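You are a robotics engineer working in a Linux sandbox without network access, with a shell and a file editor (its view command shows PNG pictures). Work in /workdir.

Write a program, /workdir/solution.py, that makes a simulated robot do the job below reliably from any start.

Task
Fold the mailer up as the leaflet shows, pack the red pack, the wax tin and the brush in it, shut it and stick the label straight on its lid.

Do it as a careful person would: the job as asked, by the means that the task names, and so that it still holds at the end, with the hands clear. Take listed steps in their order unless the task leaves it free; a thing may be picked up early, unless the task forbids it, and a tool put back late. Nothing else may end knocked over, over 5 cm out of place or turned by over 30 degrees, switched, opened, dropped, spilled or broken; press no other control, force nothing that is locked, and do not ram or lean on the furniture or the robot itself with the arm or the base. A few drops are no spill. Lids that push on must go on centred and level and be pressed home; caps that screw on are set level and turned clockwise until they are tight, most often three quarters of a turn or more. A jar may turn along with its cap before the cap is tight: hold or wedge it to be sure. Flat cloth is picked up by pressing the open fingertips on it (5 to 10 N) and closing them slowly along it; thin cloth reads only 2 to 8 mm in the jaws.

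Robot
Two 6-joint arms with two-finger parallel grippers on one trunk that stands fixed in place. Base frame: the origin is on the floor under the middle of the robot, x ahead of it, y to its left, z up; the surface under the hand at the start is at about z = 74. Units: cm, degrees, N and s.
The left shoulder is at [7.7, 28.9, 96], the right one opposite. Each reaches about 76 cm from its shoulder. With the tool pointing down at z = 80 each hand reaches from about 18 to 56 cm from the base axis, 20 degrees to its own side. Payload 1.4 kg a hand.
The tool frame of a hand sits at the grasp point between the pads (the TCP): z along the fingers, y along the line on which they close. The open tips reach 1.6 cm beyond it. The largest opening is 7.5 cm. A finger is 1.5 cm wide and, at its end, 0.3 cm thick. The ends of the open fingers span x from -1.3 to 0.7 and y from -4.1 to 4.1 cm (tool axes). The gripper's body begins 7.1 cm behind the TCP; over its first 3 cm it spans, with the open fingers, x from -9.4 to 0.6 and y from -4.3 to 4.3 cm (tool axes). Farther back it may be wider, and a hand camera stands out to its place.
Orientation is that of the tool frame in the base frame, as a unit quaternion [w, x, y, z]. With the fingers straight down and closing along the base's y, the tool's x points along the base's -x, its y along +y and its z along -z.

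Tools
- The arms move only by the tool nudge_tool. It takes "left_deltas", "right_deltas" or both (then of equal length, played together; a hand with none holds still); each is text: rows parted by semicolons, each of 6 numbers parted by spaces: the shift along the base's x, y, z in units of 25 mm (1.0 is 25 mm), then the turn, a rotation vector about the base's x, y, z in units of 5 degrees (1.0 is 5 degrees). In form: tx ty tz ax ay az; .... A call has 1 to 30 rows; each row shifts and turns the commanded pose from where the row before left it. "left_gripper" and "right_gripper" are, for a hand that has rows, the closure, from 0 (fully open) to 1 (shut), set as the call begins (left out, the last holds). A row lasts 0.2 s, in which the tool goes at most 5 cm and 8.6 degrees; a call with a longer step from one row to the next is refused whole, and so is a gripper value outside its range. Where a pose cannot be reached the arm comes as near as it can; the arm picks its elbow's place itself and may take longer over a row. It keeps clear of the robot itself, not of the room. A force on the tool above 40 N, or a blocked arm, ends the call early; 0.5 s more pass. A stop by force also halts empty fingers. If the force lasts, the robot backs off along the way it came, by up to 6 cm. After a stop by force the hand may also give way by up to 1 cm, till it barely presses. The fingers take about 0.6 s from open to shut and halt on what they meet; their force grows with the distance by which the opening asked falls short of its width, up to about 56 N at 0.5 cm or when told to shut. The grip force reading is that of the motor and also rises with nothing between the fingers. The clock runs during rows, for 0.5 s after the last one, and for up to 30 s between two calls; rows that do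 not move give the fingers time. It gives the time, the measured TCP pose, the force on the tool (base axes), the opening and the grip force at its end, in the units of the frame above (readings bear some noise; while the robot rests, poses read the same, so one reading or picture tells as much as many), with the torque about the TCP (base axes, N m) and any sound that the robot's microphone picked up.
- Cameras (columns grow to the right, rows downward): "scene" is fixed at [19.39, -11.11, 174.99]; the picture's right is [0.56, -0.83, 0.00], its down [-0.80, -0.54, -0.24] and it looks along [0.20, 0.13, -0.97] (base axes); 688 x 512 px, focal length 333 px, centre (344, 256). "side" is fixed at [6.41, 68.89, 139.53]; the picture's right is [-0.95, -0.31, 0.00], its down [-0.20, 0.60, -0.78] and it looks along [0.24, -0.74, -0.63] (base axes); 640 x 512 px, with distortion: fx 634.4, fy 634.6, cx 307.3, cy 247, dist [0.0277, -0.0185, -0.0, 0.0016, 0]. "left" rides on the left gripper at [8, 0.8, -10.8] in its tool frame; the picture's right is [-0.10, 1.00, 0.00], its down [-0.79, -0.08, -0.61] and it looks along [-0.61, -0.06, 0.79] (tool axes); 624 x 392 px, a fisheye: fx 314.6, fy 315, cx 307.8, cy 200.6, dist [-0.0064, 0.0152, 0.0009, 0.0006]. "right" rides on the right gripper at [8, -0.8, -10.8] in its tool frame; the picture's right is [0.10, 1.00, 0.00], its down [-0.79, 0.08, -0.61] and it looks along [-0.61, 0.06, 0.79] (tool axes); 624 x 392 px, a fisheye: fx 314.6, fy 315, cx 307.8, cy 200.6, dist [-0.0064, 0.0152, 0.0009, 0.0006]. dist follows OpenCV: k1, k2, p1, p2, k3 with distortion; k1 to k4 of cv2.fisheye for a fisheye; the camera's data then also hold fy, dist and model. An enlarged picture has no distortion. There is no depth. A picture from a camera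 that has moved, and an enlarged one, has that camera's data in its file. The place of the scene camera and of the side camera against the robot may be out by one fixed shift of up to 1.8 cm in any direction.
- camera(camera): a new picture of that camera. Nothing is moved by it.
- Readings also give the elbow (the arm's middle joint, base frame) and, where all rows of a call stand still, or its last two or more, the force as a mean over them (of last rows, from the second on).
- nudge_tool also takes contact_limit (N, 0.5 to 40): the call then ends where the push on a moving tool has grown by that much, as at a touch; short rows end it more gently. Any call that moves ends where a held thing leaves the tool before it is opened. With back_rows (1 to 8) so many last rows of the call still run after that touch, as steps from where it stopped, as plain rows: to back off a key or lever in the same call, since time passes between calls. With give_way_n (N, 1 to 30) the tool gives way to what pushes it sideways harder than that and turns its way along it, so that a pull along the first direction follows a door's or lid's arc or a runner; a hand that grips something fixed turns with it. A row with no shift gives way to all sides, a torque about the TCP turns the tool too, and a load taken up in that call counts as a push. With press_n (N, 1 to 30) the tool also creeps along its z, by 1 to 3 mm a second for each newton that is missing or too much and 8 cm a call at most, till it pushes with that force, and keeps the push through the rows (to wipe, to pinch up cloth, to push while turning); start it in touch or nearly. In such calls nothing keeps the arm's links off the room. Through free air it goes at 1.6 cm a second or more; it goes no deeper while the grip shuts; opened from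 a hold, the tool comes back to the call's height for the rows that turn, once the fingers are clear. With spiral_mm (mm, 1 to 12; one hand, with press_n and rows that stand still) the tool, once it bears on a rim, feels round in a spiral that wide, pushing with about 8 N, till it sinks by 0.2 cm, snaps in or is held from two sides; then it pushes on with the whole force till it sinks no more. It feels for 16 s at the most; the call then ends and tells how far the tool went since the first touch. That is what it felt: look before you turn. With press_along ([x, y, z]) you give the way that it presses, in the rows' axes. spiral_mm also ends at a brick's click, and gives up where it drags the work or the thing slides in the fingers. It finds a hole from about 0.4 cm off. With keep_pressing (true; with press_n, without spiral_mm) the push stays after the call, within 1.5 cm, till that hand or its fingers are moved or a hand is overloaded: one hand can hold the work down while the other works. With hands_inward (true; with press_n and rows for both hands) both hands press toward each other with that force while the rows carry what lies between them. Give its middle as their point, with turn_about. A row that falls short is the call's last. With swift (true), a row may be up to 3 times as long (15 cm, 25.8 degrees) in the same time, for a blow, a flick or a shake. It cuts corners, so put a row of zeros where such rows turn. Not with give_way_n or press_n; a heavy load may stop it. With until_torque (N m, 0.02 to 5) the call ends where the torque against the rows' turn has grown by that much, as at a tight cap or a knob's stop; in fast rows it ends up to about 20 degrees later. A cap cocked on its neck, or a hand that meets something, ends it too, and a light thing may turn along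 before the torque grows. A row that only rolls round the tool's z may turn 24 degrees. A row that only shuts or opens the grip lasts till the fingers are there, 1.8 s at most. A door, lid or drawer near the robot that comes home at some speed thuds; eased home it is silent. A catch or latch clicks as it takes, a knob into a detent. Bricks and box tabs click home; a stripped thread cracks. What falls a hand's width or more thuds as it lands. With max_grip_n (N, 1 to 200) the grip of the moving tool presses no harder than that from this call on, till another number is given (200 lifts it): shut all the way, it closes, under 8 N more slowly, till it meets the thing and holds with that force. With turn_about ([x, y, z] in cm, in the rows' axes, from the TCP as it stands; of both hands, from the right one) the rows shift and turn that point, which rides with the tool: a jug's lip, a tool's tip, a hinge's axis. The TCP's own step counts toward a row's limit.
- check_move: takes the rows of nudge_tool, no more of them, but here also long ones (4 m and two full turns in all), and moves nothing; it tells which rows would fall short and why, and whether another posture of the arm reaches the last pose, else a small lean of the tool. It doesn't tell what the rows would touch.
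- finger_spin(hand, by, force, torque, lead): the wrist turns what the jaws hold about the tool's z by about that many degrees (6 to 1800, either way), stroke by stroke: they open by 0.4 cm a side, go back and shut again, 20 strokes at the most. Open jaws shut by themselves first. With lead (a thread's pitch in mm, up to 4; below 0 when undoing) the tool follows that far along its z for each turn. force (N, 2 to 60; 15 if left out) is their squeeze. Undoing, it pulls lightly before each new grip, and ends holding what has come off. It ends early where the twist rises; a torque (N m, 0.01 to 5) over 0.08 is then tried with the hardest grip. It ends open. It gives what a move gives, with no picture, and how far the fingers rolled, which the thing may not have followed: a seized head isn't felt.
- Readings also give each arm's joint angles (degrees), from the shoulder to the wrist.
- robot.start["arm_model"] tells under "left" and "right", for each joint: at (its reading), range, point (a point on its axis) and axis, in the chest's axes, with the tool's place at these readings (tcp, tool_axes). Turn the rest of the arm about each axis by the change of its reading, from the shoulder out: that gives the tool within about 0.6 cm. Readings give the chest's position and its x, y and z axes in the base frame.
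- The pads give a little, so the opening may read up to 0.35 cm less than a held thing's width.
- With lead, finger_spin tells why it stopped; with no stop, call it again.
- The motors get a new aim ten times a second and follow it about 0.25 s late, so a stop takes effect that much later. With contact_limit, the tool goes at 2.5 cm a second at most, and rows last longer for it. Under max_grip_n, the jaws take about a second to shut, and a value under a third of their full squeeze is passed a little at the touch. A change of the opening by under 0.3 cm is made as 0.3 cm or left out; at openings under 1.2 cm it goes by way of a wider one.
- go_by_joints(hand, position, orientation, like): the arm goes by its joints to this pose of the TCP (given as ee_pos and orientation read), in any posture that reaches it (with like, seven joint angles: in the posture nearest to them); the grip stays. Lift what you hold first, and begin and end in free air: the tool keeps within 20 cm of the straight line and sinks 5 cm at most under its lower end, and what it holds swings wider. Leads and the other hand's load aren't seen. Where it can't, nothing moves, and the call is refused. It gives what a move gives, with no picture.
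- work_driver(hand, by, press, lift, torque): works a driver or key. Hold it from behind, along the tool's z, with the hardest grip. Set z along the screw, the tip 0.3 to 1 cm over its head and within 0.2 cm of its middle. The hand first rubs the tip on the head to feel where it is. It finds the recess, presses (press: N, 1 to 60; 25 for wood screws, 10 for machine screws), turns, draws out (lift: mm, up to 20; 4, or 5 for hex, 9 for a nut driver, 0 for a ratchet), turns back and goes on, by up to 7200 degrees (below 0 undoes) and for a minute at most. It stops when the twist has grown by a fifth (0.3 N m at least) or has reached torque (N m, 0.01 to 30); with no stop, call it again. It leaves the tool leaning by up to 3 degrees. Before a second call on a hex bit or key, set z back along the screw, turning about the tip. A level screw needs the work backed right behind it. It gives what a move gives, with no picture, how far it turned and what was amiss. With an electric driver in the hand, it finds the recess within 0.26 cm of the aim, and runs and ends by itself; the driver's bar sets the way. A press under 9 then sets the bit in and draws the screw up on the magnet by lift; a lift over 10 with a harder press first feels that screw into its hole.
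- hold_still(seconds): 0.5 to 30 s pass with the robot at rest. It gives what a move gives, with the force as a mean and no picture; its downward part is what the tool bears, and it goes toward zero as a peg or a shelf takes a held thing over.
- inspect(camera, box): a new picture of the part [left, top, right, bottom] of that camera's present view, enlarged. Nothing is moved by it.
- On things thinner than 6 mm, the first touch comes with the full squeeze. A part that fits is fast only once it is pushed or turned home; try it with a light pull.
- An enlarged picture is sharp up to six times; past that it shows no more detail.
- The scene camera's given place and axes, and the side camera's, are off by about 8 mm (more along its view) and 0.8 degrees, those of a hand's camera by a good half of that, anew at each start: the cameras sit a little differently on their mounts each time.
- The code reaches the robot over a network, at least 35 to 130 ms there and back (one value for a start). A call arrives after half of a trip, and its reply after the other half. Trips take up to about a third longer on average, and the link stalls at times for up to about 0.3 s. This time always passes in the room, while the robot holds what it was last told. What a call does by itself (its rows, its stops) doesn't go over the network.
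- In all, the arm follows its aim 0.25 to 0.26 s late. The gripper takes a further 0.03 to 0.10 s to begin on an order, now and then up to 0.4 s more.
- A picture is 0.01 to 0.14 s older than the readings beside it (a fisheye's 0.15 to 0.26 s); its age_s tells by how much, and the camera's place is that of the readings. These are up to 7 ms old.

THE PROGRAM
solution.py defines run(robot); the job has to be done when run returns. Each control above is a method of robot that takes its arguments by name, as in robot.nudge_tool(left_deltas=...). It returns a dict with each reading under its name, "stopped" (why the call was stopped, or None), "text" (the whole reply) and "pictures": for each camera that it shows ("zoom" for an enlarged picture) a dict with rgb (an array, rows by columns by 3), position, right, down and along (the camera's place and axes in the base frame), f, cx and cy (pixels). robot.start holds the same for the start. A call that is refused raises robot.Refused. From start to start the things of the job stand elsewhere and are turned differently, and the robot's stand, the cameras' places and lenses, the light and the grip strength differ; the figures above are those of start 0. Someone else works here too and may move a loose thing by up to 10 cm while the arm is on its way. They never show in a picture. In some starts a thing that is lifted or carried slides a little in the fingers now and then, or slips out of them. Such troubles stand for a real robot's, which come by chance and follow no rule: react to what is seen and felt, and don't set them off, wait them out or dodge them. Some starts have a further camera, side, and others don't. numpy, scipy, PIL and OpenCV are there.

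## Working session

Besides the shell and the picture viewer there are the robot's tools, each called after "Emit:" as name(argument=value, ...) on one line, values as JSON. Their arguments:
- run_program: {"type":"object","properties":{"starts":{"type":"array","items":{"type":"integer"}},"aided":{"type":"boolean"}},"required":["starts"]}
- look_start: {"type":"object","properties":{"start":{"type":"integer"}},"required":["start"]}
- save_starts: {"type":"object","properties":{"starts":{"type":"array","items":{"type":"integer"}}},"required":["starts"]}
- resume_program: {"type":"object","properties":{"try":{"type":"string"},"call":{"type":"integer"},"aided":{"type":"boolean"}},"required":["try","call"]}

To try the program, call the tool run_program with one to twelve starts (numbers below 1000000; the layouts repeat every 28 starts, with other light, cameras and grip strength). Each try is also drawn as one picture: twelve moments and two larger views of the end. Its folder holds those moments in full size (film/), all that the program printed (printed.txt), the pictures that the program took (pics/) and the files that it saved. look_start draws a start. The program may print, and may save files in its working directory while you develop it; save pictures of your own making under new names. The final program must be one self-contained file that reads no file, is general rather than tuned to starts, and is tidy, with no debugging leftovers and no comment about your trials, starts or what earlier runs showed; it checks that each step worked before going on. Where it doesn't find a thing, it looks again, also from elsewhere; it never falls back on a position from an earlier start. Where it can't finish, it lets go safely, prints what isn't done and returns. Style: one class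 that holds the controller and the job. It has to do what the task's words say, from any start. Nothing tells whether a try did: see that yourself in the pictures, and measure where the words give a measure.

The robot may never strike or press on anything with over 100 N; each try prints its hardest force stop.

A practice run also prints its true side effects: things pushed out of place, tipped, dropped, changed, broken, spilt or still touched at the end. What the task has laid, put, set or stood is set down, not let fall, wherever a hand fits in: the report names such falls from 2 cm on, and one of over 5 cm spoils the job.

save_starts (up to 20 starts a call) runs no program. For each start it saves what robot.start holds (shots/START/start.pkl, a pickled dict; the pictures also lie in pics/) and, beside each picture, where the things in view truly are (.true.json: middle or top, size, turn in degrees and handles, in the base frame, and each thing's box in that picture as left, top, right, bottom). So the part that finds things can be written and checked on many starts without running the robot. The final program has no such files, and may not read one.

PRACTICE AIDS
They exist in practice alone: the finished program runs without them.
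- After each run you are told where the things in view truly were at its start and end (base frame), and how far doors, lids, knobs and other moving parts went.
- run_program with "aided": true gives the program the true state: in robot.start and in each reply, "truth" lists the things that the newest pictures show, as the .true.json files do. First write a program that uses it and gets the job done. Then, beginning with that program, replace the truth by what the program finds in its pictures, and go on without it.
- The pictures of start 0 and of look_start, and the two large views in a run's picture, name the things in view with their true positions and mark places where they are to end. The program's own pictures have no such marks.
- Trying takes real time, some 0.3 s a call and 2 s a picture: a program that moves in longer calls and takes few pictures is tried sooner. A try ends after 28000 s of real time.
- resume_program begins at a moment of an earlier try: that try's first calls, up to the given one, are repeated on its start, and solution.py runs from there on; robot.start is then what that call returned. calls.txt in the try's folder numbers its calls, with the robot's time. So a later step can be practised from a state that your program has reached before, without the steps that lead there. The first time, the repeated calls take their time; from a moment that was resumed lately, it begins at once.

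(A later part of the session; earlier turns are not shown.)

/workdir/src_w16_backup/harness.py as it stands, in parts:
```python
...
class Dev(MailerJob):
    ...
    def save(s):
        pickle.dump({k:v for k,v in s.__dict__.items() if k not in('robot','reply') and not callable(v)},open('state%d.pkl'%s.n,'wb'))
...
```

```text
truly, at the start (base frame, cm): mailer middle [32.8, 17.3, 74.1], turned -73.0 degrees; red pack middle [42.8, -16.7, 74.8], turned 66.0 degrees; mailer inside top [33.2, 17.4, 74.3], turned -73.0 degrees; wax tin middle [50.8, -2.6, 74.8], turned -151.0 degrees; brush middle [51.4, -17.9, 74.9], turned 176.0 degrees; label middle [46.1, 45.8, 81.5], turned -92.0 degrees; mailer front wall middle [24.4, 14.7, 74.1], turned to 0.0 degrees (shut 90.0, open 0.0); mailer left front ear middle [21.1, 26.3, 74.1], turned to -0.0 degrees (shut 90.0, open 0.0); mailer left outer wall middle [29.1, 29.7, 74.1], turned to -0.0 degrees (shut 90.0, open 0.0); mailer left wall top middle [28.1, 33.1, 74.1], turned to 0.0 degrees (shut 90.0, open 0.0); mailer back wall middle [41.3, 19.8, 74.1], turned to -0.0 degrees (shut 90.0, open 0.0); mailer left back ear middle [37.7, 31.3, 74.1], turned to 0.0 degrees (shut 90.0, open 0.0); mailer right front ear middle [28.0, 3.3, 74.1], turned to -0.0 degrees (shut 90.0, open 0.0); mailer left inner wall middle [27.1, 36.4, 74.1], turned to 0.0 degrees (shut 90.0, open 0.0); mailer right outer wall middle [36.6, 4.8, 74.1], turned to -0.0 degrees (shut 90.0, open 0.0); mailer right back ear middle [44.6, 8.3, 74.1], turned to 0.0 degrees (shut 90.0, open 0.0)
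truly, at the end (base frame, cm): mailer middle [41.9, -5.9, 74.1], turned -88.0 degrees; wax tin middle [42.5, -5.4, 75.1], turned 175.0 degrees; label middle [42.2, -5.9, 80.4], turned -88.0 degrees; label feeder middle [50.1, 45.7, 77.7], turned -92.0 degrees; mailer right wall top middle [42.2, -15.4, 80.5], turned to 81.6 degrees (shut 90.0, open 0.0); mailer right front ear middle [39.0, -15.5, 77.2], turned to 89.5 degrees (shut 90.0, open 0.0); mailer right outer wall middle [42.2, -15.8, 77.3], turned to 89.6 degrees (shut 90.0, open 0.0); mailer right inner wall middle [42.2, -15.1, 77.5], turned to 97.6 degrees (shut 90.0, open 0.0); mailer right lid wing middle [42.2, -14.1, 78.0], turned to 103.3 degrees (shut 90.0, open 0.0); mailer right back ear middle [45.3, -15.3, 77.1], turned to 89.5 degrees (shut 90.0, open 0.0); mailer lid middle [41.9, -5.9, 80.2], turned to 91.3 degrees (shut 90.0, open 0.0); mailer front wall middle [36.2, -6.1, 77.3], turned to 89.2 degrees (shut 90.0, open 0.0); mailer tuck flap middle [36.5, -6.1, 77.2], turned to 88.3 degrees (shut 90.0, open 0.0); mailer left wall top middle [41.6, 3.6, 80.5], turned to 80.3 degrees (shut 90.0, open 0.0); mailer left front ear middle [38.5, 3.5, 77.2], turned to 89.5 degrees (shut 90.0, open 0.0); mailer left outer wall middle [41.6, 3.9, 77.3], turned to 89.6 degrees (shut 90.0, open 0.0)
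truly, parts that move: mailer front wall turns from 90 (shut) to 0 (open) degrees: 0 at the start, 0 to 145.6 on the way, 89.2 at the end; mailer left front ear turns from 90 (shut) to 0 (open) degrees: -0 at the start, -25.3 to 172 on the way, 89.5 at the end; mailer left outer wall turns from 90 (shut) to 0 (open) degrees: -0 at the start, -0 to 90.5 on the way, 89.6 at the end; mailer left wall top turns from 90 (shut) to 0 (open) degrees: 0 at the start, 0 to 99.1 on the way, 80.3 at the end; mailer back wall turns from 90 (shut) to 0 (open) degrees: -0 at the start, -0 to 91.2 on the way, 91.2 at the end; mailer left back ear turns from 90 (shut) to 0 (open) degrees: 0 at the start, 0 to 168.7 on the way, 89.5 at the end; mailer right front ear turns from 90 (shut) to 0 (open) degrees: -0 at the start, -25.3 to 172 on the way, 89.5 at the end; mailer left inner wall turns from 90 (shut) to 0 (open) degrees: 0 at the start, 0 to 100.4 on the way, 98.9 at the end

start 242: the program ran to its end; ended at 1836 s after 1057 calls; force stops 0; side effects: none; picture: runs/156_start242/film.png
truly, at the start (base frame, cm): mailer middle [22.3, -2.9, 74.1], turned -100.0 degrees; red pack middle [41.8, -22.2, 74.8], turned 131.0 degrees; mailer inside top [22.7, -2.9, 74.3], turned -100.0 degrees; wax tin middle [30.6, -28.8, 74.8], turned 38.0 degrees; brush middle [40.4, -34.5, 74.9], turned -9.0 degrees; label middle [39.9, 27.7, 81.5], turned -55.0 degrees; mailer left outer wall middle [24.6, 9.9, 74.1], turned to -0.0 degrees (shut 90.0, open 0.0); mailer left back ear middle [32.9, 7.4, 74.1], turned to 0.0 degrees (shut 90.0, open 0.0); mailer left wall top middle [25.2, 13.4, 74.1], turned to 0.0 degrees (shut 90.0, open 0.0); mailer right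 lid wing middle [37.6, -16.8, 74.1], turned to 0.0 degrees (shut 90.0, open 0.0); mailer right back ear middle [28.7, -16.2, 74.1], turned to 0.0 degrees (shut 90.0, open 0.0); mailer left inner wall middle [25.8, 16.7, 74.1], turned to 0.0 degrees (shut 90.0, open 0.0); mailer back wall middle [31.0, -4.4, 74.1], turned to -0.0 degrees (shut 90.0, open 0.0); mailer left front ear middle [15.9, 10.5, 74.1], turned to -0.0 degrees (shut 90.0, open 0.0); mailer right inner wall middle [18.8, -22.5, 74.1], turned to 0.0 degrees (shut 90.0, open 0.0); mailer right wall top middle [19.4, -19.1, 74.1], turned to 0.0 degrees (shut 90.0, open 0.0)
truly, at the end (base frame, cm): mailer middle [42.0, -6.2, 74.1], turned -90.0 degrees; red pack middle [42.4, -1.0, 75.1], turned 91.0 degrees; mailer inside top [42.4, -6.2, 74.3], turned -90.0 degrees; brush middle [42.4, -11.1, 75.2], turned 89.0 degrees; label middle [42.4, -6.2, 80.4], turned -89.0 degrees; label feeder middle [43.2, 30.1, 77.7], turned -55.0 degrees; mailer right wall top middle [42.0, -15.7, 80.5], turned to 84.5 degrees (shut 90.0, open 0.0); mailer right outer wall middle [42.0, -16.1, 77.3], turned to 89.6 degrees (shut 90.0, open 0.0); mailer right inner wall middle [42.0, -15.4, 77.4], turned to 94.8 degrees (shut 90.0, open 0.0); mailer right lid wing middle [42.1, -14.4, 78.0], turned to 103.3 degrees (shut 90.0, open 0.0); mailer right back ear middle [45.1, -15.7, 77.1], turned to 89.5 degrees (shut 90.0, open 0.0); mailer lid middle [42.0, -6.2, 80.2], turned to 91.2 degrees (shut 90.0, open 0.0); mailer front wall middle [36.3, -6.2, 77.3], turned to 89.2 degrees (shut 90.0, open 0.0); mailer tuck flap middle [36.6, -6.2, 77.2], turned to 88.4 degrees (shut 90.0, open 0.0); mailer left wall top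 middle [42.0, 3.3, 80.5], turned to 80.6 degrees (shut 90.0, open 0.0); mailer back wall middle [47.6, -6.2, 77.3], turned to 91.2 degrees (shut 90.0, open 0.0)
truly, parts that move: mailer left outer wall turns from 90 (shut) to 0 (open) degrees: -0 at the start, -0.1 to 90.4 on the way, 89.6 at the end; mailer left back ear turns from 90 (shut) to 0 (open) degrees: 0 at the start, -0.1 to 171 on the way, 89.5 at the end; mailer left wall top turns from 90 (shut) to 0 (open) degrees: 0 at the start, -0.1 to 99.3 on the way, 80.6 at the end; mailer right lid wing turns from 90 (shut) to 0 (open) degrees: 0 at the start, -0.1 to 172 on the way, 103.3 at the end; mailer right back ear turns from 90 (shut) to 0 (open) degrees: 0 at the start, 0 to 167.2 on the way, 89.5 at the end; mailer left inner wall turns from 90 (shut) to 0 (open) degrees: 0 at the start, 0 to 108.4 on the way, 98.6 at the end; mailer back wall turns from 90 (shut) to 0 (open) degrees: -0 at the start, -0.1 to 91.2 on the way, 91.2 at the end; mailer left front ear turns from 90 (shut) to 0 (open) degrees: -0 at the start, -27.9 to 172 on the way, 89.5 at the end

start 243: the program ran to its end; ended at 1779 s after 1044 calls; force stops 0; side effects: none; picture: runs/156_start243/film.png
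truly, at the start (base frame, cm): mailer middle [30.0, 9.5, 74.1], turned -110.0 degrees; red pack middle [18.6, -20.7, 74.8], turned -38.0 degrees; mailer inside top [30.4, 9.4, 74.3], turned -110.0 degrees; wax tin middle [48.5, -14.6, 74.8], turned -97.0 degrees; brush middle [33.6, -24.1, 74.9], turned -30.0 degrees; label middle [26.0, 44.2, 81.5], turned -85.0 degrees; mailer left outer wall middle [34.5, 21.8, 74.1], turned to -0.0 degrees (shut 90.0, open 0.0); mailer front wall middle [21.8, 12.5, 74.1], turned to 0.0 degrees (shut 90.0, open 0.0); mailer back wall middle [38.3, 6.5, 74.1], turned to -0.0 degrees (shut 90.0, open 0.0); mailer left front ear middle [26.0, 23.8, 74.1], turned to -0.0 degrees (shut 90.0, open 0.0); mailer left back ear middle [42.3, 17.9, 74.1], turned to 0.0 degrees (shut 90.0, open 0.0); mailer left wall top middle [35.7, 25.0, 74.1], turned to 0.0 degrees (shut 90.0, open 0.0); mailer left inner wall middle [36.9, 28.3, 74.1], turned to 0.0 degrees (shut 90.0, open 0.0); mailer right outer wall middle [25.6, -2.7, 74.1], turned to -0.0 degrees (shut 90.0, open 0.0); mailer right front ear middle [17.8, 1.2, 74.1], turned to -0.0 degrees (shut 90.0, open 0.0); mailer lid middle [46.4, 3.6, 74.1], turned to -0.0 degrees (shut 90.0, open 0.0)
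truly, at the end (base frame, cm): mailer middle [44.1, -6.5, 74.1], turned -111.0 degrees; red pack middle [46.0, -1.6, 75.1], turned -113.0 degrees; mailer inside top [44.5, -6.6, 74.3], turned -111.0 degrees; wax tin middle [44.2, -6.1, 75.1], turned -143.0 degrees; brush middle [42.1, -11.0, 75.2], turned -113.0 degrees; label middle [44.8, -6.7, 80.4], turned -109.0 degrees; label feeder middle [30.1, 44.6, 77.7], turned -85.0 degrees; mailer right wall top middle [40.7, -15.4, 80.5], turned to 88.4 degrees (shut 90.0, open 0.0); mailer right outer wall middle [40.6, -15.7, 77.3], turned to 89.6 degrees (shut 90.0, open 0.0); mailer right back ear middle [43.6, -16.5, 77.1], turned to 89.5 degrees (shut 90.0, open 0.0); mailer right inner wall middle [40.9, -15.0, 77.4], turned to 91.0 degrees (shut 90.0, open 0.0); mailer right front ear middle [37.8, -14.2, 77.2], turned to 89.7 degrees (shut 90.0, open 0.0); mailer right lid wing middle [41.3, -14.1, 78.0], turned to 103.2 degrees (shut 90.0, open 0.0); mailer lid middle [44.2, -6.5, 80.2], turned to 91.2 degrees (shut 90.0, open 0.0); mailer back wall middle [49.3, -8.5, 77.3], turned to 91.2 degrees (shut 90.0, open 0.0); mailer tuck flap middle [39.1, -4.5, 77.2], turned to 88.4 degrees (shut 90.0, open 0.0)
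truly, parts that move: mailer left outer wall turns from 90 (shut) to 0 (open) degrees: -0 at the start, -0 to 90.5 on the way, 89.6 at the end; mailer front wall turns from 90 (shut) to 0 (open) degrees: 0 at the start, 0 to 143.3 on the way, 89.2 at the end; mailer back wall turns from 90 (shut) to 0 (open) degrees: -0 at the start, -0 to 91.2 on the way, 91.2 at the end; mailer left front ear turns from 90 (shut) to 0 (open) degrees: -0 at the start, -19 to 172 on the way, 89.5 at the end; mailer left back ear turns from 90 (shut) to 0 (open) degrees: 0 at the start, 0 to 170.7 on the way, 89.5 at the end; mailer left wall top turns from 90 (shut) to 0 (open) degrees: 0 at the start, 0 to 99.6 on the way, 92.9 at the end; mailer left inner wall turns from 90 (shut) to 0 (open) degrees: 0 at the start, 0 to 102 on the way, 86.4 at the end; mailer right outer wall turns from 90 (shut) to 0 (open) degrees: -0 at the start, -0 to 90.5 on the way, 89.6 at the end

start 244: the program ran to its end; ended at 1433 s after 800 calls; force stops 0; side effects: none; picture: runs/156_start244/film.png
truly, at the start (base frame, cm): mailer middle [37.8, 13.5, 74.1], turned -96.0 degrees; red pack middle [40.6, -23.8, 74.8], turned 87.0 degrees; mailer inside top [38.2, 13.4, 74.3], turned -96.0 degrees; wax tin middle [25.3, -16.5, 74.8], turned 71.0 degrees; brush middle [52.8, -10.7, 74.9], turned 165.0 degrees; label middle [47.7, 43.6, 81.5], turned -81.0 degrees; mailer right inner wall middle [35.6, -6.3, 74.1], turned to 0.0 degrees (shut 90.0, open 0.0); mailer left front ear middle [30.4, 26.3, 74.1], turned to -0.0 degrees (shut 90.0, open 0.0); mailer front wall middle [29.0, 14.4, 74.1], turned to 0.0 degrees (shut 90.0, open 0.0); mailer left outer wall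 middle [39.1, 26.4, 74.1], turned to -0.0 degrees (shut 90.0, open 0.0); mailer right wall top middle [36.0, -2.9, 74.1], turned to 0.0 degrees (shut 90.0, open 0.0); mailer left wall top middle [39.5, 29.9, 74.1], turned to 0.0 degrees (shut 90.0, open 0.0); mailer right outer wall middle [36.4, 0.5, 74.1], turned to -0.0 degrees (shut 90.0, open 0.0); mailer left back ear middle [47.6, 24.5, 74.1], turned to 0.0 degrees (shut 90.0, open 0.0); mailer right front ear middle [27.9, 2.5, 74.1], turned to -0.0 degrees (shut 90.0, open 0.0); mailer left inner wall middle [39.9, 33.3, 74.1], turned to 0.0 degrees (shut 90.0, open 0.0)
truly, at the end (base frame, cm): mailer middle [40.5, -4.5, 74.1], turned -89.0 degrees; red pack middle [40.3, 0.8, 75.1], turned 90.0 degrees; wax tin middle [40.6, -4.0, 75.1], turned 18.0 degrees; brush middle [40.7, -9.3, 75.2], turned 90.0 degrees; label middle [41.1, -5.1, 80.4], turned -91.0 degrees; label feeder middle [51.7, 44.3, 77.7], turned -81.0 degrees; mailer right wall top middle [40.7, -14.0, 80.5], turned to 84.2 degrees (shut 90.0, open 0.0); mailer right front ear middle [37.5, -14.0, 77.2], turned to 89.5 degrees (shut 90.0, open 0.0); mailer right outer wall middle [40.7, -14.3, 77.3], turned to 89.6 degrees (shut 90.0, open 0.0); mailer right inner wall middle [40.6, -13.6, 77.4], turned to 95.1 degrees (shut 90.0, open 0.0); mailer right lid wing middle [40.7, -12.6, 78.0], turned to 103.2 degrees (shut 90.0, open 0.0); mailer right back ear middle [43.7, -13.9, 77.1], turned to 89.5 degrees (shut 90.0, open 0.0); mailer lid middle [40.6, -4.5, 80.2], turned to 91.2 degrees (shut 90.0, open 0.0); mailer front wall middle [34.8, -4.5, 77.3], turned to 89.2 degrees (shut 90.0, open 0.0); mailer tuck flap middle [35.1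, -4.5, 77.2], turned to 88.4 degrees (shut 90.0, open 0.0); mailer left wall top middle [40.4, 5.1, 80.5], turned to 79.9 degrees (shut 90.0, open 0.0)
truly, parts that move: mailer right inner wall turns from 90 (shut) to 0 (open) degrees: 0 at the start, 0 to 97.8 on the way, 95.1 at the end; mailer left front ear turns from 90 (shut) to 0 (open) degrees: -0 at the start, -30 to 172 on the way, 89.5 at the end; mailer front wall turns from 90 (shut) to 0 (open) degrees: 0 at the start, 0 to 149.1 on the way, 89.2 at the end; mailer left outer wall turns from 90 (shut) to 0 (open) degrees: -0 at the start, -0 to 90.5 on the way, 89.6 at the end; mailer right wall top turns from 90 (shut) to 0 (open) degrees: 0 at the start, -0.1 to 99.5 on the way, 84.2 at the end; mailer left wall top turns from 90 (shut) to 0 (open) degrees: 0 at the start, 0 to 98.8 on the way, 79.9 at the end; mailer right outer wall turns from 90 (shut) to 0 (open) degrees: -0 at the start, -0.1 to 90.5 on the way, 89.6 at the end; mailer left back ear turns from 90 (shut) to 0 (open) degrees: 0 at the start, 0 to 172 on the way, 89.5 at the end

start 245: the program ran to its end; ended at 1363 s after 781 calls; force stops 0; side effects: none; picture: runs/156_start245/film.png
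truly, at the start (base frame, cm): mailer middle [37.6, 8.9, 74.1], turned -116.0 degrees; red pack middle [53.5, -22.2, 74.8], turned 12.0 degrees; mailer inside top [38.0, 8.7, 74.3], turned -116.0 degrees; wax tin middle [36.9, -20.5, 74.8], turned -5.0 degrees; brush middle [25.3, -22.8, 74.9], turned 103.0 degrees; label middle [49.2, 37.7, 81.5], turned -97.0 degrees; mailer right inner wall middle [28.8, -9.0, 74.1], turned to 0.0 degrees (shut 90.0, open 0.0); mailer right wall top middle [30.3, -5.9, 74.1], turned to 0.0 degrees (shut 90.0, open 0.0); mailer right back ear middle [40.1, -5.7, 74.1], turned to 0.0 degrees (shut 90.0, open 0.0); mailer right outer wall middle [31.8, -2.8, 74.1], turned to -0.0 degrees (shut 90.0, open 0.0); mailer front wall middle [29.8, 12.8, 74.1], turned to 0.0 degrees (shut 90.0, open 0.0); mailer right lid wing middle [48.4, -8.8, 74.1], turned to 0.0 degrees (shut 90.0, open 0.0); mailer right front ear middle [24.5, 2.0, 74.1], turned to -0.0 degrees (shut 90.0, open 0.0); mailer left front ear middle [35.2, 23.5, 74.1], turned to -0.0 degrees (shut 90.0, open 0.0); mailer back wall middle [45.5, 5.0, 74.1], turned to -0.0 degrees (shut 90.0, open 0.0); mailer left outer wall middle [43.4, 20.5, 74.1], turned to -0.0 degrees (shut 90.0, open 0.0)
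truly, at the end (base frame, cm): mailer middle [41.0, -5.2, 74.1], turned -89.0 degrees; red pack middle [40.8, 0.0, 75.1], turned 90.0 degrees; mailer inside top [41.4, -5.2, 74.3], turned -89.0 degrees; wax tin middle [41.2, -4.9, 75.1], turned -68.0 degrees; brush middle [41.2, -10.3, 75.2], turned 90.0 degrees; label middle [41.6, -5.7, 80.4], turned -87.0 degrees; label feeder middle [53.2, 37.2, 77.7], turned -97.0 degrees; mailer right wall top middle [41.2, -14.8, 80.5], turned to 81.4 degrees (shut 90.0, open 0.0); mailer right front ear middle [38.0, -14.8, 77.2], turned to 89.5 degrees (shut 90.0, open 0.0); mailer right outer wall middle [41.2, -15.1, 77.3], turned to 89.6 degrees (shut 90.0, open 0.0); mailer right inner wall middle [41.2, -14.4, 77.5], turned to 97.9 degrees (shut 90.0, open 0.0); mailer right lid wing middle [41.3, -13.4, 78.0], turned to 103.3 degrees (shut 90.0, open 0.0); mailer right back ear middle [44.3, -14.7, 77.1], turned to 89.5 degrees (shut 90.0, open 0.0); mailer lid middle [41.1, -5.2, 80.2], turned to 91.2 degrees (shut 90.0, open 0.0); mailer front wall middle [35.3, -5.3, 77.3], turned to 89.2 degrees (shut 90.0, open 0.0); mailer tuck flap middle [35.6, -5.3, 77.2], turned to 88.4 degrees (shut 90.0, open 0.0)
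truly, parts that move: mailer right inner wall turns from 90 (shut) to 0 (open) degrees: 0 at the start, 0 to 100.5 on the way, 97.9 at the end; mailer right wall top turns from 90 (shut) to 0 (open) degrees: 0 at the start, -0.1 to 99.4 on the way, 81.4 at the end; mailer right back ear turns from 90 (shut) to 0 (open) degrees: 0 at the start, 0 to 166.7 on the way, 89.5 at the end; mailer right outer wall turns from 90 (shut) to 0 (open) degrees: -0 at the start, -0 to 90.5 on the way, 89.6 at the end; mailer front wall turns from 90 (shut) to 0 (open) degrees: 0 at the start, 0 to 153.5 on the way, 89.2 at the end; mailer right lid wing turns from 90 (shut) to 0 (open) degrees: 0 at the start, -1.3 to 172 on the way, 103.3 at the end; mailer right front ear turns from 90 (shut) to 0 (open) degrees: -0 at the start, -53.1 to 172 on the way, 89.5 at the end; mailer left front ear turns from 90 (shut) to 0 (open) degrees: -0 at the start, -53.1 to 172 on the way, 89.5 at the end

start 246: the program ran to its end; ended at 1390 s after 795 calls; force stops 0; side effects: none; picture: runs/156_start246/film.png
truly, at the start (base frame, cm): mailer middle [31.2, 8.6, 74.1], turned -83.0 degrees; red pack middle [46.2, -12.9, 74.8], turned 59.0 degrees; mailer inside top [31.6, 8.6, 74.3], turned -83.0 degrees; wax tin middle [41.7, -23.3, 74.8], turned -41.0 degrees; brush middle [66.6, -11.0, 74.9], turned 88.0 degrees; label middle [38.3, 40.2, 81.5], turned -92.0 degrees; mailer left outer wall middle [29.6, 21.5, 74.1], turned to -0.0 degrees (shut 90.0, open 0.0); mailer back wall middle [39.9, 9.6, 74.1], turned to -0.0 degrees (shut 90.0, open 0.0); mailer front wall middle [22.5, 7.5, 74.1], turned to -0.0 degrees (shut 90.0, open 0.0); mailer left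 back ear middle [38.3, 21.5, 74.1], turned to 0.0 degrees (shut 90.0, open 0.0); mailer left front ear middle [21.1, 19.4, 74.1], turned to -0.0 degrees (shut 90.0, open 0.0); mailer left wall top middle [29.2, 24.9, 74.1], turned to 0.0 degrees (shut 90.0, open 0.0); mailer left inner wall middle [28.7, 28.3, 74.1], turned to 0.0 degrees (shut 90.0, open 0.0); mailer lid middle [48.5, 10.7, 74.1], turned to -0.0 degrees (shut 90.0, open 0.0); mailer left lid wing middle [47.2, 21.6, 74.1], turned to 0.0 degrees (shut 90.0, open 0.0); mailer right outer wall middle [32.8, -4.3, 74.1], turned to -0.0 degrees (shut 90.0, open 0.0)
truly, at the end (base frame, cm): mailer middle [40.9, -4.8, 74.1], turned -91.0 degrees; red pack middle [40.8, 0.4, 75.1], turned 94.0 degrees; mailer inside top [41.3, -4.8, 74.3], turned -91.0 degrees; brush middle [40.7, -9.7, 75.2], turned 90.0 degrees; label middle [41.4, -4.9, 80.4], turned -89.0 degrees; label feeder middle [42.3, 40.1, 77.7], turned -92.0 degrees; mailer right wall top middle [40.8, -14.3, 80.5], turned to 82.8 degrees (shut 90.0, open 0.0); mailer right front ear middle [37.6, -14.3, 77.2], turned to 89.5 degrees (shut 90.0, open 0.0); mailer right outer wall middle [40.8, -14.7, 77.3], turned to 89.6 degrees (shut 90.0, open 0.0); mailer right inner wall middle [40.8, -14.0, 77.4], turned to 96.5 degrees (shut 90.0, open 0.0); mailer right lid wing middle [40.9, -13.0, 78.0], turned to 103.3 degrees (shut 90.0, open 0.0); mailer right back ear middle [43.8, -14.4, 77.1], turned to 89.5 degrees (shut 90.0, open 0.0); mailer left wall top middle [41.0, 4.7, 80.5], turned to 80.4 degrees (shut 90.0, open 0.0); mailer lid middle [40.9, -4.8, 80.2], turned to 91.2 degrees (shut 90.0, open 0.0); mailer front wall middle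 [35.2, -4.7, 77.3], turned to 89.2 degrees (shut 90.0, open 0.0); mailer left front ear middle [37.8, 4.7, 77.2], turned to 89.5 degrees (shut 90.0, open 0.0)
truly, parts that move: mailer left outer wall turns from 90 (shut) to 0 (open) degrees: -0 at the start, -0 to 90.5 on the way, 89.6 at the end; mailer back wall turns from 90 (shut) to 0 (open) degrees: -0 at the start, -0 to 91.2 on the way, 91.2 at the end; mailer front wall turns from 90 (shut) to 0 (open) degrees: -0 at the start, -0 to 147.3 on the way, 89.2 at the end; mailer left back ear turns from 90 (shut) to 0 (open) degrees: 0 at the start, 0 to 172 on the way, 89.5 at the end; mailer left front ear turns from 90 (shut) to 0 (open) degrees: -0 at the start, -28.4 to 172 on the way, 89.5 at the end; mailer left wall top turns from 90 (shut) to 0 (open) degrees: 0 at the start, 0 to 99.4 on the way, 80.4 at the end; mailer left inner wall turns from 90 (shut) to 0 (open) degrees: 0 at the start, 0 to 100.2 on the way, 98.8 at the end; mailer lid turns from 90 (shut) to 0 (open) degrees: -0 at the start, -0.6 to 91.3 on the way, 91.2 at the end
```

```bash
cd /workdir/src; cat > v4.py <<'EOF'
import sys,glob,numpy as np
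from PIL import Image, ImageDraw
ds=sorted(glob.glob('/workdir/runs/%03d_start*'%int(sys.argv[1])))
w,h=400,300
A=Image.new('RGB',(w*4,h*3)); B=A.copy()
for i,d in enumerate(ds):
    fs=sorted(glob.glob(d+'/pics/*_zoom.png'),key=lambda f:int(f.split('/')[-1].split('_')[0]))
    S=[]
    for f in fs[-24:]:
        a=np.asarray(Image.open(f).convert('RGB').resize((200,150))).astype(int)[25:125,40:160]
        S.append((((a[...,0]>1.9*a[...,1])&(a[...,0]>80)).sum(),f))
    red=[f for s,f in S if s>8]
    f=red[min(2,len(red)-1)] if red else fs[-14]
    for W,g in ((A,f),(B,sorted(glob.glob(d+'/pics/*.png'),key=lambda f:int(f.split('/')[-1].split('_')[0]))[-1])):
        m=Image.open(g).convert('RGB'); m.thumbnail((w,h)); ImageDraw.Draw(m).text((5,5),d[-3:]+' '+g.split('/')[-1],fill=(255,255,0)); W.paste(m,(w*(i%4),h*(i//4)))
    print(d[-3:],open(d+'/printed.txt').read().strip())
A.save('/workdir/tmp/a.png'); B.save('/workdir/tmp/b.png')
EOF
python3 v4.py 156; ls ../runs/156_start241/film; cp -r /workdir/src /workdir/src_w17_backup
```

```text
225 
236 
237 
238 
239 
240 
241 
242 
243 
244 
245 
246 
00_0s.png
01_53s.png
02_99s.png
03_166s.png
04_237s.png
05_372s.png
06_516s.png
07_754s.png
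08_881s.png
09_1090s.png
10_1278s.png
11_1538s.png
```

View /workdir/tmp/a.png

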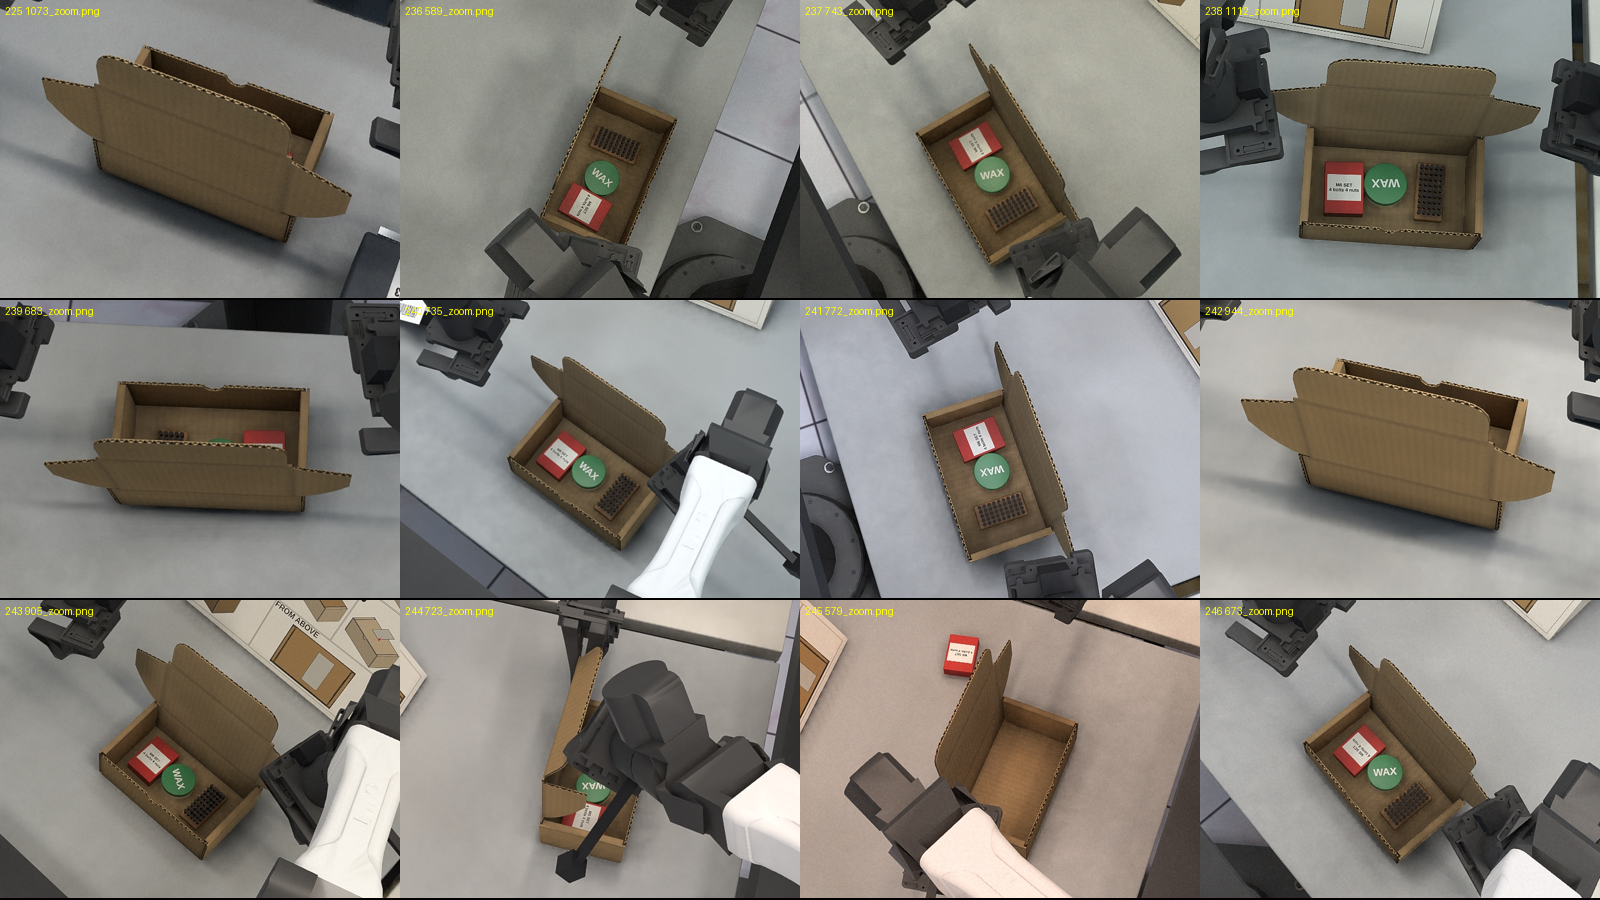

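View /workdir/tmp/b.png

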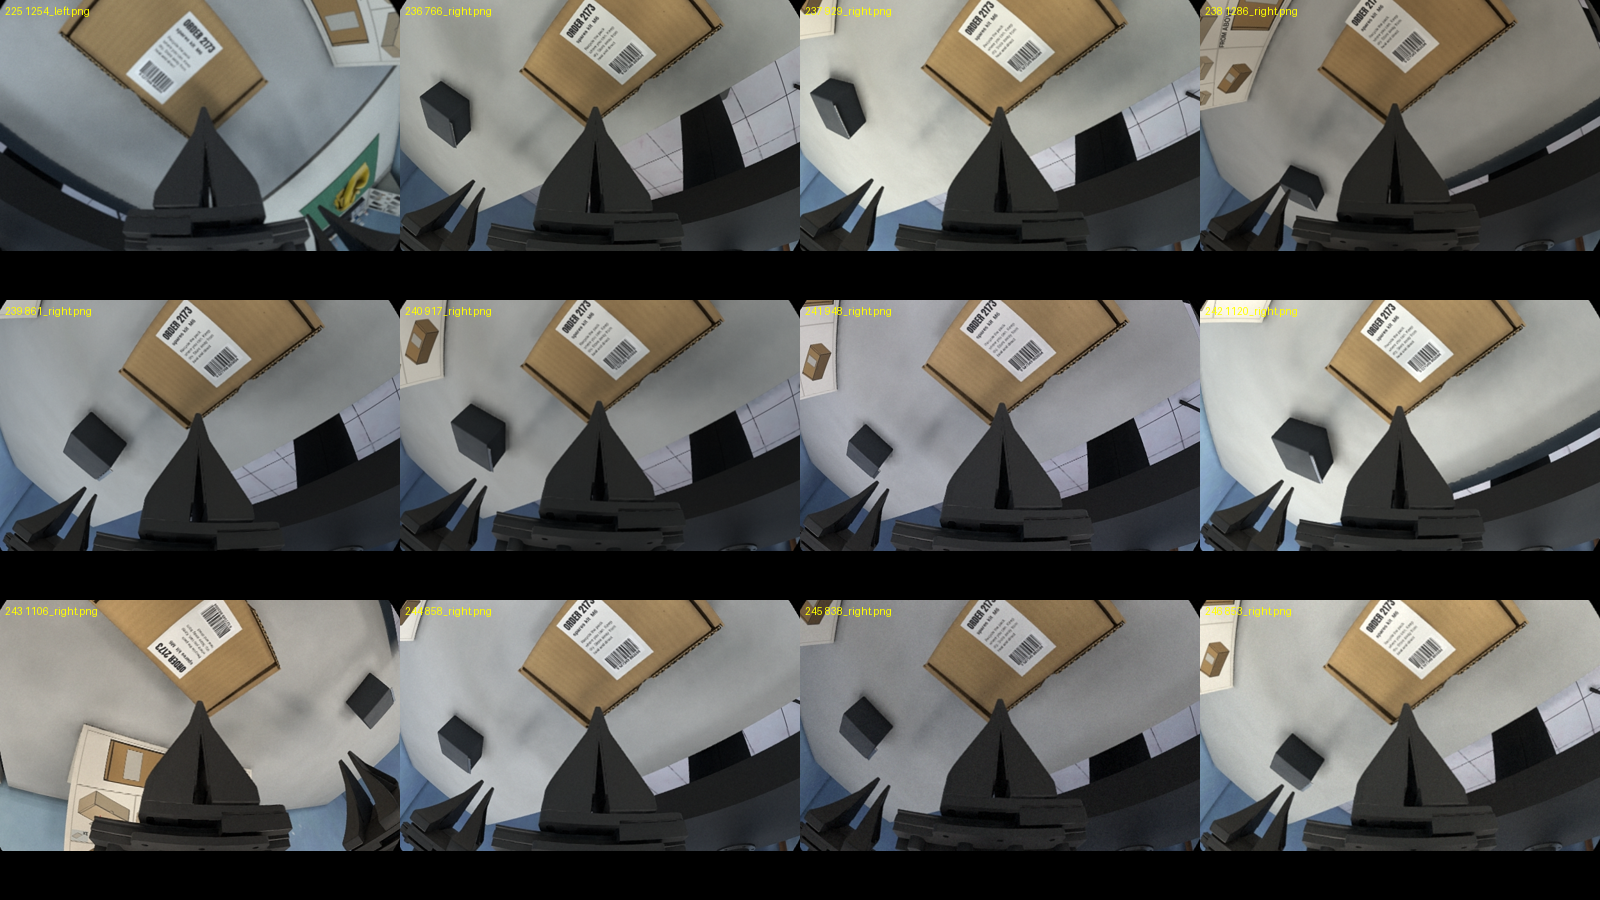

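```bash
cd /workdir/src; ls ../runs/156_start238/pics | grep png | sort -n | tail -22 | tr '\n' ' '; echo; ls ../runs/156_start242/pics | grep png | sort -n | tail -62 | head -24 | tr '\n' ' '; grep -n "def find_label" -A32 sight.py; grep -n "LABEL" const.py model.py sight.py | head -20; grep -n "def label_hold" -A6 *.py | grep -v "^t[0-9]"
```

```text
1178_left.png 1179_right.png 1192_zoom.png 1193_left.png 1194_right.png 1212_zoom.png 1213_left.png 1214_right.png 1215_zoom.png 1216_left.png 1217_right.png 1219_left.png 1234_left.png 1237_zoom.png 1238_left.png 1239_right.png 1244_zoom.png 1259_zoom.png 1260_left.png 1261_right.png 1285_zoom.png 1286_right.png 
862_zoom.png 863_left.png 864_right.png 870_zoom.png 871_left.png 873_right.png 875_zoom.png 876_left.png 877_right.png 880_right.png 883_right.png 898_zoom.png 899_left.png 900_right.png 903_right.png 906_right.png 921_zoom.png 922_left.png 923_right.png 926_right.png 929_right.png 944_zoom.png 945_left.png 946_right.png 300:def find_label(views, frame):
301-    """The pose of the label, seen against the lid near the given frame, or None."""
302-    def placed(terms):
303-        return frame @ about(LABEL[0], (0, terms[3], 0)) @ pose((*terms[:2], 0), turn((0, 0, terms[2])))
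304-
305-    def contrast(view, terms):
306-        inner, outer = (solid_mask(view, carry(placed(terms), LABEL + border * np.sign(LABEL))) for border in (0, 0.7))
307-        return cv2.mean(view.card, outer & ~inner)[0] - cv2.mean(view.card, inner)[0]
308-
309-    def score(terms):
310-        return sum(contrast(view, terms) for view in views) - (terms[3] / 80) ** 2
311-
312-    starts = np.pad(block((0, -1.5, 1.5), (0, -1.5, 1.5), (0, -12, 12)), ((0, 0), (0, 1)))
313-    terms = climb(score, max(starts, key=score), (0.6, 0.6, 6, 6), 5)[0]
314-    return placed(terms) if any(contrast(view, terms) > 0.7 for view in views) else None
315-
316-
317-def robot_cover(arm, tool, own):
318-    """Clouds of points whose hulls cover what an arm hides, from its own camera or from another."""
319-    fingers = [part.points for part in hand_parts(arm.side, round(arm.width, 1))[:6]]
320-    clouds = [carry(tool, (points[:, None] + block((0, 0.4), (-0.25, 0.4), (0, 0.3)) * vec(1, np.sign(points[:, 1].mean()), 1)).reshape(-1, 3))
321-              for points in fingers]
322-    clouds.append(carry(tool, block((-9.4, -4, 0.6), np.linspace(-7.5, 7.5, 5), (-9, -5))))
323-    if not own:
324-        spikes = unit(block(*[(-1, 0, 1)] * 3))
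325-        clouds += [ball[:3] + spikes * (ball[3] + 1) for ball in np.vstack([arm_balls(arm, arm.angles), hand_balls(tool)[8:]])]
326-    return clouds + [block((4, 16.7), arm.side * (y + vec(0, 2.5, 5)), (79.2, 86.2)) for y in range(0, 42, 4)]
const.py:27:LABEL_DIPS = {40: 4, 50: 4, 60: 4, 68: 5.4, 75: 7.5}
model.py:136:LABEL = block((-4.25, 4.25), (-2.5, 2.5), 0)
model.py:137:LABEL_SEAT = pose((-4.05, 0, 7.5))
model.py:138:LABEL_END = carry(LABEL_SEAT, block(-4.25, (-2.5, 0, 2.5), 0))
sight.py:254:    body, label = np.maximum(solid_points(name), (-99, -99, TIN_RIM if name == "wax tin" else 0)), carry(LABEL_SEAT, LABEL)
sight.py:303:        return frame @ about(LABEL[0], (0, terms[3], 0)) @ pose((*terms[:2], 0), turn((0, 0, terms[2])))
sight.py:306:        inner, outer = (solid_mask(view, carry(placed(terms), LABEL + border * np.sign(LABEL))) for border in (0, 0.7))
geo.py:82:def label_hold(dip, skew, flip):
geo.py-83-    """A hand on the faces of a label's end: dipped, skewed within the label's plane, and with its camera to one side."""
geo.py-84-    return turn((0, dip, 0)) @ turn((0, 0, skew)) @ turn((90 * flip, 0, 0)) @ turn((0, 90, 0))
geo.py-85-
geo.py-86-
geo.py-87-def about(point, degrees):
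geo.py-88-    """The motion that turns about an axis through a point."""
```

```bash
cd /workdir/src; python3 - <<'EOF'
from PIL import Image, ImageDraw
import glob
R='/workdir/runs/156_start'
fs=[R+'238/pics/'+x for x in ('1234_left.png','1238_left.png','1244_zoom.png','1259_zoom.png','1286_right.png')]+[R+'242/pics/'+x for x in ('926_right.png','946_right.png')]+[sorted(glob.glob(R+'242/film/*'))[k] for k in (-2,-1)]
w,h=540,400
W=Image.new('RGB',(w*3,h*3))
for i,f in enumerate(fs):
    m=Image.open(f).convert('RGB'); m.thumbnail((w,h)); ImageDraw.Draw(m).text((5,5),f[len(R):],fill=(255,255,0)); W.paste(m,(w*(i%3),h*(i//3)))
W.save('/workdir/tmp/a.png')
EOF
```

```text
(no output)
```

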